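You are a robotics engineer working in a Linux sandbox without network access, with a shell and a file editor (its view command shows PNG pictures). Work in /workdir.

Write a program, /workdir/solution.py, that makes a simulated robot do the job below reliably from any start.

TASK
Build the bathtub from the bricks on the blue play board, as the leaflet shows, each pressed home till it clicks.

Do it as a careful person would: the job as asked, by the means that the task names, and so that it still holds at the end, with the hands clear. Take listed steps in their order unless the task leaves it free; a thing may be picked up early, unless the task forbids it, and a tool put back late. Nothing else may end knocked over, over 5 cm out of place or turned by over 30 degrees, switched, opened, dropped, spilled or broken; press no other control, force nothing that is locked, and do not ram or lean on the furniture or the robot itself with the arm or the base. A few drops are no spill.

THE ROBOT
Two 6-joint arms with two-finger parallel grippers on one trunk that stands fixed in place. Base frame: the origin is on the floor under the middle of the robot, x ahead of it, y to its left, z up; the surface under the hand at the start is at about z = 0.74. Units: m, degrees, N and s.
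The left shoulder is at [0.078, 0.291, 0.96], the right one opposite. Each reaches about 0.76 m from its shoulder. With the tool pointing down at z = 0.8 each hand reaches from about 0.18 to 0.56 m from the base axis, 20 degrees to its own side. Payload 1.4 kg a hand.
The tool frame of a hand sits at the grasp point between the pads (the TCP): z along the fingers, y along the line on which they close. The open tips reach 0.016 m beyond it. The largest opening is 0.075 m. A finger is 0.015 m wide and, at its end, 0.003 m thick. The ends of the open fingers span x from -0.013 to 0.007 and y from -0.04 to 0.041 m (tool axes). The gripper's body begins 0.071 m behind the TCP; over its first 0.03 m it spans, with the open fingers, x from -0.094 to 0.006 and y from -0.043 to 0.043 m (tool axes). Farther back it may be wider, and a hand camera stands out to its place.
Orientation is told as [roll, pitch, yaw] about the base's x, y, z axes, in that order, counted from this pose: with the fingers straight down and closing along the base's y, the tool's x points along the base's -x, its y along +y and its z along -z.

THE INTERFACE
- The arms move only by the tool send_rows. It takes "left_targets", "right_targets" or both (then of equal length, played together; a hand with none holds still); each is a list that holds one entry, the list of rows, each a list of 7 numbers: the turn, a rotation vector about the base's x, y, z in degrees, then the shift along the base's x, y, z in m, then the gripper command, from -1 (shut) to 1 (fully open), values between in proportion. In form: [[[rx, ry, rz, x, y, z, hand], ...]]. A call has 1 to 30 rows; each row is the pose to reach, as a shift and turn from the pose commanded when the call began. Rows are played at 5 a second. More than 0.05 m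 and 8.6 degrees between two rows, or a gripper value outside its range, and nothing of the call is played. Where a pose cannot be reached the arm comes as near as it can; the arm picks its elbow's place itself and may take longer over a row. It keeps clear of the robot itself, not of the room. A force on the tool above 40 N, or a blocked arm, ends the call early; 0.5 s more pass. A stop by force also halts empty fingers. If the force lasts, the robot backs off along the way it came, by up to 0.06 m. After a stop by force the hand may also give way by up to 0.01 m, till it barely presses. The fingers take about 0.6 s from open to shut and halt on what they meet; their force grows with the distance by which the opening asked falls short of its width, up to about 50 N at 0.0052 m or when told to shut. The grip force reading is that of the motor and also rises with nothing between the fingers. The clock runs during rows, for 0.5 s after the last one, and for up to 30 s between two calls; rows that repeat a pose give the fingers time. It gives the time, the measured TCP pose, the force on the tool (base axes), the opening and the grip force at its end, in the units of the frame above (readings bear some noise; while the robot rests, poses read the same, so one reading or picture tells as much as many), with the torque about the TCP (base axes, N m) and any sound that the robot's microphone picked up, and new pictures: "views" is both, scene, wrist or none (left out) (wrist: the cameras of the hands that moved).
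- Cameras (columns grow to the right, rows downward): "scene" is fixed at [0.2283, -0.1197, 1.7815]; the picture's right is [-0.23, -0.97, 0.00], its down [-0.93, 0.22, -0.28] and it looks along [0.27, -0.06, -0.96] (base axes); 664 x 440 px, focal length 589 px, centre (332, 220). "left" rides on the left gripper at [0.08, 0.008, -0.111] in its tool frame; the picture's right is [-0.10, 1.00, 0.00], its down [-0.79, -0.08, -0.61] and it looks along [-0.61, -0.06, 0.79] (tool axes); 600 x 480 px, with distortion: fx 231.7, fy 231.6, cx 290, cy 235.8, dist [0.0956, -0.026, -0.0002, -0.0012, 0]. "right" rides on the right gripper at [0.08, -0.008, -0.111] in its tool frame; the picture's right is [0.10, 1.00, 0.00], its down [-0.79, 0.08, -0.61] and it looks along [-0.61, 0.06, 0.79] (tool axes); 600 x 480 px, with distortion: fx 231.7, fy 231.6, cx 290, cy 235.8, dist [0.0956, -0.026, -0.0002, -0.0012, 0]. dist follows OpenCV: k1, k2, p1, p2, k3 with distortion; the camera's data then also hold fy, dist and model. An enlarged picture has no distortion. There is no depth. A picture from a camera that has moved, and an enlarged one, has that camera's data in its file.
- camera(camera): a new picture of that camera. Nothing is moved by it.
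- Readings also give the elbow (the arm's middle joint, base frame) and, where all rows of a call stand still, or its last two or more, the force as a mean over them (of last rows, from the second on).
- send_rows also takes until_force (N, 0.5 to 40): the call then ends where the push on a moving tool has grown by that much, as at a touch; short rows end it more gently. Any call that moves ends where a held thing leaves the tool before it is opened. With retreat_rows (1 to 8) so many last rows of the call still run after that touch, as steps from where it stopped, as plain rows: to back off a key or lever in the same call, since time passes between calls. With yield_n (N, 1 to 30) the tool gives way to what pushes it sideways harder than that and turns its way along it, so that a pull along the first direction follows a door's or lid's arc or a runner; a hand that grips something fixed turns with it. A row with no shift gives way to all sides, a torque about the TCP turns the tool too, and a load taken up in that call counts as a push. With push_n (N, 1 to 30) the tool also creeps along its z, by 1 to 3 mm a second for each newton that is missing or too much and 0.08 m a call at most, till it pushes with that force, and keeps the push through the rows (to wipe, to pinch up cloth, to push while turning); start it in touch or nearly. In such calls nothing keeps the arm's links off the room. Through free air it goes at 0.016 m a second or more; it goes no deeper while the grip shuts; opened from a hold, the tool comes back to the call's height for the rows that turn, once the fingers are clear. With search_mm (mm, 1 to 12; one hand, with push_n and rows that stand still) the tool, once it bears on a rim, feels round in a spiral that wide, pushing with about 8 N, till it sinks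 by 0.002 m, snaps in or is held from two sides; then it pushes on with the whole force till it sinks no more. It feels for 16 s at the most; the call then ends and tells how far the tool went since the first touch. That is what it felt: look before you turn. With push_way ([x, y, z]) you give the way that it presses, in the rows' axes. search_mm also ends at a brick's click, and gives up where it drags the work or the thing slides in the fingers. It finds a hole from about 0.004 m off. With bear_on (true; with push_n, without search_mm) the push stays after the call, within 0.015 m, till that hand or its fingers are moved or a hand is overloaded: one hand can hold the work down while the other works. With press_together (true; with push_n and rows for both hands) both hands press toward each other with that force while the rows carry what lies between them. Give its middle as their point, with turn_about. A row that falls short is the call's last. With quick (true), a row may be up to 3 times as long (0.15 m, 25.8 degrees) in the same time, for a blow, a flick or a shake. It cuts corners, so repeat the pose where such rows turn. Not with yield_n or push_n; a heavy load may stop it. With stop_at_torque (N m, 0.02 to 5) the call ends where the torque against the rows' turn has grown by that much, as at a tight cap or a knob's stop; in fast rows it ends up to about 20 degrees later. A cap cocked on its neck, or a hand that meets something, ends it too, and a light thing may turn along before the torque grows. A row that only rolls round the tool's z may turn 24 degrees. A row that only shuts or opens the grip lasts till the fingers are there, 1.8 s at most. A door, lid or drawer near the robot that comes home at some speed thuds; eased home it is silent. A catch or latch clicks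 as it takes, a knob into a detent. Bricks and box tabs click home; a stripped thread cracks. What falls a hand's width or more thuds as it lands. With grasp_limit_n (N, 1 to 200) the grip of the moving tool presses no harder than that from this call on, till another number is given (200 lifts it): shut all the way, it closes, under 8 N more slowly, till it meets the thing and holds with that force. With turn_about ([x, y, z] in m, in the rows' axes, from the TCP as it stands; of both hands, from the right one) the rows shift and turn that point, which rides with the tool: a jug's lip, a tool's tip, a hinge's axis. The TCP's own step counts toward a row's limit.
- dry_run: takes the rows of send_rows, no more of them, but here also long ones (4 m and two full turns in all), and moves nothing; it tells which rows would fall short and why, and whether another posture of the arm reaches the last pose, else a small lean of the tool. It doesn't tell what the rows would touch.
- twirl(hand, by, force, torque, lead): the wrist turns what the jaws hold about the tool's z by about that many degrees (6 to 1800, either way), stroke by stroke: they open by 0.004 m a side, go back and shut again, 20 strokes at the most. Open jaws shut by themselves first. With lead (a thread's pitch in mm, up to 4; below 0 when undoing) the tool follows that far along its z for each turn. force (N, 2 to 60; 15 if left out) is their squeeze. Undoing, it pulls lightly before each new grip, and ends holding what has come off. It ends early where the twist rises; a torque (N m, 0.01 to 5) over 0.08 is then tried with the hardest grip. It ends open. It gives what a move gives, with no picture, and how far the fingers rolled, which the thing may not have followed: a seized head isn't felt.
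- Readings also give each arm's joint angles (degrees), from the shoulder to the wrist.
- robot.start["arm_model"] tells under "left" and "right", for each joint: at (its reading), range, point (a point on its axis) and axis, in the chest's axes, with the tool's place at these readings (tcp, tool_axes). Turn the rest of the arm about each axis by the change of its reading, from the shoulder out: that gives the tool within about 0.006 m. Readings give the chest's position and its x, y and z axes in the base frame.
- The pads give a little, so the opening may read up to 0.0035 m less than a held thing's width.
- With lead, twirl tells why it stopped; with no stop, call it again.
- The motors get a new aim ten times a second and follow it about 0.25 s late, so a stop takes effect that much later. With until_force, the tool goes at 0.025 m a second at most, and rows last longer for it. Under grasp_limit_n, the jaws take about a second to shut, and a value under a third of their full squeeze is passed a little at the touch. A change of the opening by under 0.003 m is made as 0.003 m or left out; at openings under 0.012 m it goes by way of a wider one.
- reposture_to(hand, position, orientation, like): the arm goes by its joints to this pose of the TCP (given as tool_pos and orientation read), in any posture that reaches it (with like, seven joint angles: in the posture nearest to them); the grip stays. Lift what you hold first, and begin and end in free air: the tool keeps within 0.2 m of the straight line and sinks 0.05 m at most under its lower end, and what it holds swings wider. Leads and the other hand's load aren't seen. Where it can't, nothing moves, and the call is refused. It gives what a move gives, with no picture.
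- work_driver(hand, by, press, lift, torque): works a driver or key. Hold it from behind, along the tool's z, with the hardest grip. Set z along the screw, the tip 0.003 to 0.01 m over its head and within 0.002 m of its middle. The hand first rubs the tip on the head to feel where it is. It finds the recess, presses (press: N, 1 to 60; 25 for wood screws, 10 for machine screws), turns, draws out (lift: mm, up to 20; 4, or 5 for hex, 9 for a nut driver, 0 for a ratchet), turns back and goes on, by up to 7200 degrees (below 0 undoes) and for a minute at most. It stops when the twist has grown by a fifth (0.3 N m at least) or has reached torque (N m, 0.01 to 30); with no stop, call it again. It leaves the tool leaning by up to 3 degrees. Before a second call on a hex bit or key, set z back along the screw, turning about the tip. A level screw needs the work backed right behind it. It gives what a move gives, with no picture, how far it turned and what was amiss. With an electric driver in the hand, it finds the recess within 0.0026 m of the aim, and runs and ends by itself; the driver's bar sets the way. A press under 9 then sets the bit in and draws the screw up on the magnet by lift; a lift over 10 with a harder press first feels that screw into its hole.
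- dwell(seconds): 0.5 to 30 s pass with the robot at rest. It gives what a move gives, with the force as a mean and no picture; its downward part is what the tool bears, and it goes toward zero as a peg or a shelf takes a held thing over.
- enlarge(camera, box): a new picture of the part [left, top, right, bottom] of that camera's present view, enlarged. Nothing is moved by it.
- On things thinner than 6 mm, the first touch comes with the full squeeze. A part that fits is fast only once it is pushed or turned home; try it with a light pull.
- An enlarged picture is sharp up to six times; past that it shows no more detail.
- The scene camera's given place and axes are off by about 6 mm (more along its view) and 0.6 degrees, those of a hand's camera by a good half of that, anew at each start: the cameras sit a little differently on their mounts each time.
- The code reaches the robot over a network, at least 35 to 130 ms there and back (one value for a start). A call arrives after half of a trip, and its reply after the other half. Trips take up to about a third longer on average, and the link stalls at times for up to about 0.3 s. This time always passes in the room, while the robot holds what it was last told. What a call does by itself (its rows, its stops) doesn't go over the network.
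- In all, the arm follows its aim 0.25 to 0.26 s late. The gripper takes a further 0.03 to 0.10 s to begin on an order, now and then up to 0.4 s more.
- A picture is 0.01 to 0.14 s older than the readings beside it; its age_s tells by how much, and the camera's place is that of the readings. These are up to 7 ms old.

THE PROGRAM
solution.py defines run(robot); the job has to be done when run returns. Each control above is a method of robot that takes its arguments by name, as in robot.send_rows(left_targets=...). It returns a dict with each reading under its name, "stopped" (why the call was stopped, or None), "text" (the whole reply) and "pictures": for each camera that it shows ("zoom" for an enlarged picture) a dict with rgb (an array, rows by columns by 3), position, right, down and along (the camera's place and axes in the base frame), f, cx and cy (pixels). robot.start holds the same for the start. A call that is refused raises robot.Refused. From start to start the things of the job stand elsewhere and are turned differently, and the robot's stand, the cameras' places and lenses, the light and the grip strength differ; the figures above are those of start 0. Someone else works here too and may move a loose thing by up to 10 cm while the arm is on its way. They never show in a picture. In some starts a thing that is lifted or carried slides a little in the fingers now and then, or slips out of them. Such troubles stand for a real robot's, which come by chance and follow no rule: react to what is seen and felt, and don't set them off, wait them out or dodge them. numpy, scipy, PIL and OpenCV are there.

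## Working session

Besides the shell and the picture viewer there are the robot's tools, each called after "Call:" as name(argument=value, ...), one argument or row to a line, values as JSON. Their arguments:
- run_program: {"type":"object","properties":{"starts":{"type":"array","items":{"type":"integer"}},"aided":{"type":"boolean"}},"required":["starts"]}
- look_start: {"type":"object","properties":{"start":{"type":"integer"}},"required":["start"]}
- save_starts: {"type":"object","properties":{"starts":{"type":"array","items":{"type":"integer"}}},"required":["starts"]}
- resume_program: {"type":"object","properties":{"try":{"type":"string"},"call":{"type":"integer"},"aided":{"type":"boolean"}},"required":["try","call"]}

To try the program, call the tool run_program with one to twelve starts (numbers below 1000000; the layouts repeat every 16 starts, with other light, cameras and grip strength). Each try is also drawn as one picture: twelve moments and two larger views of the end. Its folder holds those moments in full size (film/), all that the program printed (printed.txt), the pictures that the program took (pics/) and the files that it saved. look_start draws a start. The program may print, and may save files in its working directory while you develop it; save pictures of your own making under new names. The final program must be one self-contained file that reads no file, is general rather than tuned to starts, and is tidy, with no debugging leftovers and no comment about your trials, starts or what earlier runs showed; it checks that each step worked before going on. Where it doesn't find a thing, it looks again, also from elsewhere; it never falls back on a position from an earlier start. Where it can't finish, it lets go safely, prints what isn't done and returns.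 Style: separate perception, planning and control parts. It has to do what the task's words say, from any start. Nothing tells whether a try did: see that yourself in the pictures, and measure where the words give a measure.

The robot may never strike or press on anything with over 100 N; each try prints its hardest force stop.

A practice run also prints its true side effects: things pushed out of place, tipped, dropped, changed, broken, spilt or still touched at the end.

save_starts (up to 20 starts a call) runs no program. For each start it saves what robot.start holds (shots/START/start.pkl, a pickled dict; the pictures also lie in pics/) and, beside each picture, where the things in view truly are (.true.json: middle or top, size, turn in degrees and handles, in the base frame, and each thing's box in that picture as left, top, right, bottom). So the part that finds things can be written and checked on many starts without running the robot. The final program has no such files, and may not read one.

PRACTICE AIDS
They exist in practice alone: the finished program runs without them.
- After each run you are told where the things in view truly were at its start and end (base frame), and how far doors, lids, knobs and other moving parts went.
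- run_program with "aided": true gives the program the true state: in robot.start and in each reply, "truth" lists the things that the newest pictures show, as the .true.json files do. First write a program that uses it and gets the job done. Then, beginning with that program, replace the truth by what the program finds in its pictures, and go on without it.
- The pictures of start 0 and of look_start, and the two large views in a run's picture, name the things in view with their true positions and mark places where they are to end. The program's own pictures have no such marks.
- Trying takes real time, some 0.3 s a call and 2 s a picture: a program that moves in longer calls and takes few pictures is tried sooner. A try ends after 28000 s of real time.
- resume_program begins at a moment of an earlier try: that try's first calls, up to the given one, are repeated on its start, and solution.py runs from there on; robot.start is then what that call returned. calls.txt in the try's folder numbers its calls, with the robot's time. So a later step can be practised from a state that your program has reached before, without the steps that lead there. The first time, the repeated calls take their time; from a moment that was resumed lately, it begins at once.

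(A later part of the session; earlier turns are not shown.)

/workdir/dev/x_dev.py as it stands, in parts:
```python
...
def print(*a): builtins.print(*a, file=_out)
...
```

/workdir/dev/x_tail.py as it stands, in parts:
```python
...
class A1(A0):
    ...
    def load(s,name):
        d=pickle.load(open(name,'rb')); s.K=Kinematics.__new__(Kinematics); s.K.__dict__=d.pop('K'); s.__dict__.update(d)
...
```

Call:
run_program(
  starts=[7],
  aided=true,
)

```text
start 7: the program ran to its end; ended at 34 s after 37 calls; force stops 0; side effects: none; picture: runs/023_start7/film.png
truly, at the start (base frame, m): green base plate middle [0.579, -0.161, 0.753], turned 7.0 degrees; yellow two-by-four brick middle [0.636, 0.199, 0.759], turned -90.0 degrees; yellow two-by-four brick middle [0.484, -0.056, 0.759], turned -178.0 degrees; white two-by-eight building plate middle [0.461, -0.358, 0.753], turned -88.0 degrees; white two-by-eight building plate middle [0.52, 0.074, 0.753], turned 91.0 degrees; blue two-by-three building plate middle [0.472, -0.53, 0.753], turned -111.0 degrees; blue two-by-three building plate middle [0.535, -0.316, 0.753], turned -80.0 degrees; white one-by-six brick middle [0.634, -0.333, 0.759], turned 68.0 degrees; white one-by-six brick middle [0.586, 0.085, 0.759], turned 101.0 degrees; white one-by-four brick middle [0.641, -0.428, 0.759], turned -128.0 degrees; white one-by-four brick middle [0.418, 0.03, 0.748], turned 80.0 degrees; pink round brick middle [0.618, -0.003, 0.759], turned -80.0 degrees; brown one-by-four building plate middle [0.513, 0.199, 0.753], turned 88.0 degrees; purple one-by-two brick middle [0.541, -0.395, 0.759], turned -147.0 degrees; grey one-by-two brick middle [0.62, -0.499, 0.759], turned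 4.0 degrees; red round brick middle [0.558, 0.201, 0.759], turned -133.0 degrees
truly, at the end (base frame, m): green base plate middle [0.579, -0.161, 0.753], turned 7.0 degrees; yellow two-by-four brick middle [0.636, 0.199, 0.759], turned -90.0 degrees; yellow two-by-four brick middle [0.484, -0.056, 0.759], turned -178.0 degrees; white two-by-eight building plate middle [0.461, -0.358, 0.753], turned -88.0 degrees; white two-by-eight building plate middle [0.52, 0.074, 0.753], turned 91.0 degrees; blue two-by-three building plate middle [0.472, -0.53, 0.753], turned -111.0 degrees; blue two-by-three building plate middle [0.535, -0.316, 0.753], turned -80.0 degrees; white one-by-six brick middle [0.634, -0.333, 0.759], turned 68.0 degrees; white one-by-six brick middle [0.586, 0.085, 0.759], turned 101.0 degrees; white one-by-four brick middle [0.641, -0.428, 0.759], turned -128.0 degrees; white one-by-four brick middle [0.418, 0.03, 0.748], turned 80.0 degrees; pink round brick middle [0.618, -0.003, 0.759], turned -80.0 degrees; brown one-by-four building plate middle [0.513, 0.199, 0.753], turned 88.0 degrees; purple one-by-two brick middle [0.541, -0.395, 0.759], turned -147.0 degrees; grey one-by-two brick middle [0.62, -0.499, 0.759], turned 4.0 degrees; red round brick middle [0.558, 0.201, 0.759], turned -133.0 degrees
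```

```bash
cd /workdir; cat runs/023_start7/out.txt; python - <<'E'
import pickle,cv2,numpy as np
d=pickle.load(open('runs/023_start7/survey.pkl','rb'))
ims=[]
for v in d['views']:
    im=v['rgb'].copy(); im[v['blocked']>0]//=3; print(im.shape,v['camera'][:3,3].round()); c=np.zeros((800,1240,3),np.uint8); c[:im.shape[0],:im.shape[1]]=im; ims.append(cv2.resize(c,None,fx=.5,fy=.5,interpolation=cv2.INTER_AREA))
ims.append(ims[0]*0)
cv2.imwrite('pics/t.png',np.vstack([np.hstack(ims[:3]),np.hstack(ims[3:])])[...,::-1])
E
```

```text
left -8 miss [-0.1  -0.37  0.02 -0.27  0.31 -0.08] sag [-0.04 -0.15  0.01 -0.11  0.12 -0.03] fr [0.28 0.93 0.6  0.35 0.41 0.35] fk [ 0.07 -0.07 -0.4  -0.02  0.1  -0.02]
True
left -30 miss [-0.2   0.53  0.02  0.33 -0.19 -0.18] sag [-0.12 -0.15  0.01 -0.11  0.12 -0.03] fr [0.24 0.93 0.6  0.35 0.41 0.35] fk [ 0.11  0.04  0.04  0.03 -0.05  0.02]
right -34 miss [-0.12 -0.39  0.15 -0.    0.22 -0.1 ] sag [-0.05 -0.15  0.06 -0.    0.09 -0.04] fr [0.28 0.92 0.57 0.4  0.39 0.35] fk [ 0.4   0.02  0.12 -0.06  0.01  0.01]
True
right -10 miss [-0.02  0.31 -0.25  0.3   0.32 -0.2 ] sag [-0.05 -0.15  0.06 -0.    0.09 -0.04] fr [0.27 0.92 0.57 0.4  0.39 0.35] fk [0.3  0.14 0.05 0.   0.03 0.05]
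right 14 miss [-0.02 -0.19  0.45 -0.3   0.02  0.2 ] sag [-0.06 -0.15  0.06 -0.    0.09 -0.04] fr [0.27 0.92 0.57 0.4  0.39 0.35] fk [-0.24 -0.27 -0.09 -0.    0.02  0.04]
(748, 1071, 3) [ 454.  283. 1088.]
(751, 1059, 3) [ 417.  135. 1094.]
(751, 1069, 3) [ 371. -552. 1090.]
(749, 1069, 3) [ 444. -403. 1092.]
(759, 1069, 3) [ 455. -237. 1092.]
```

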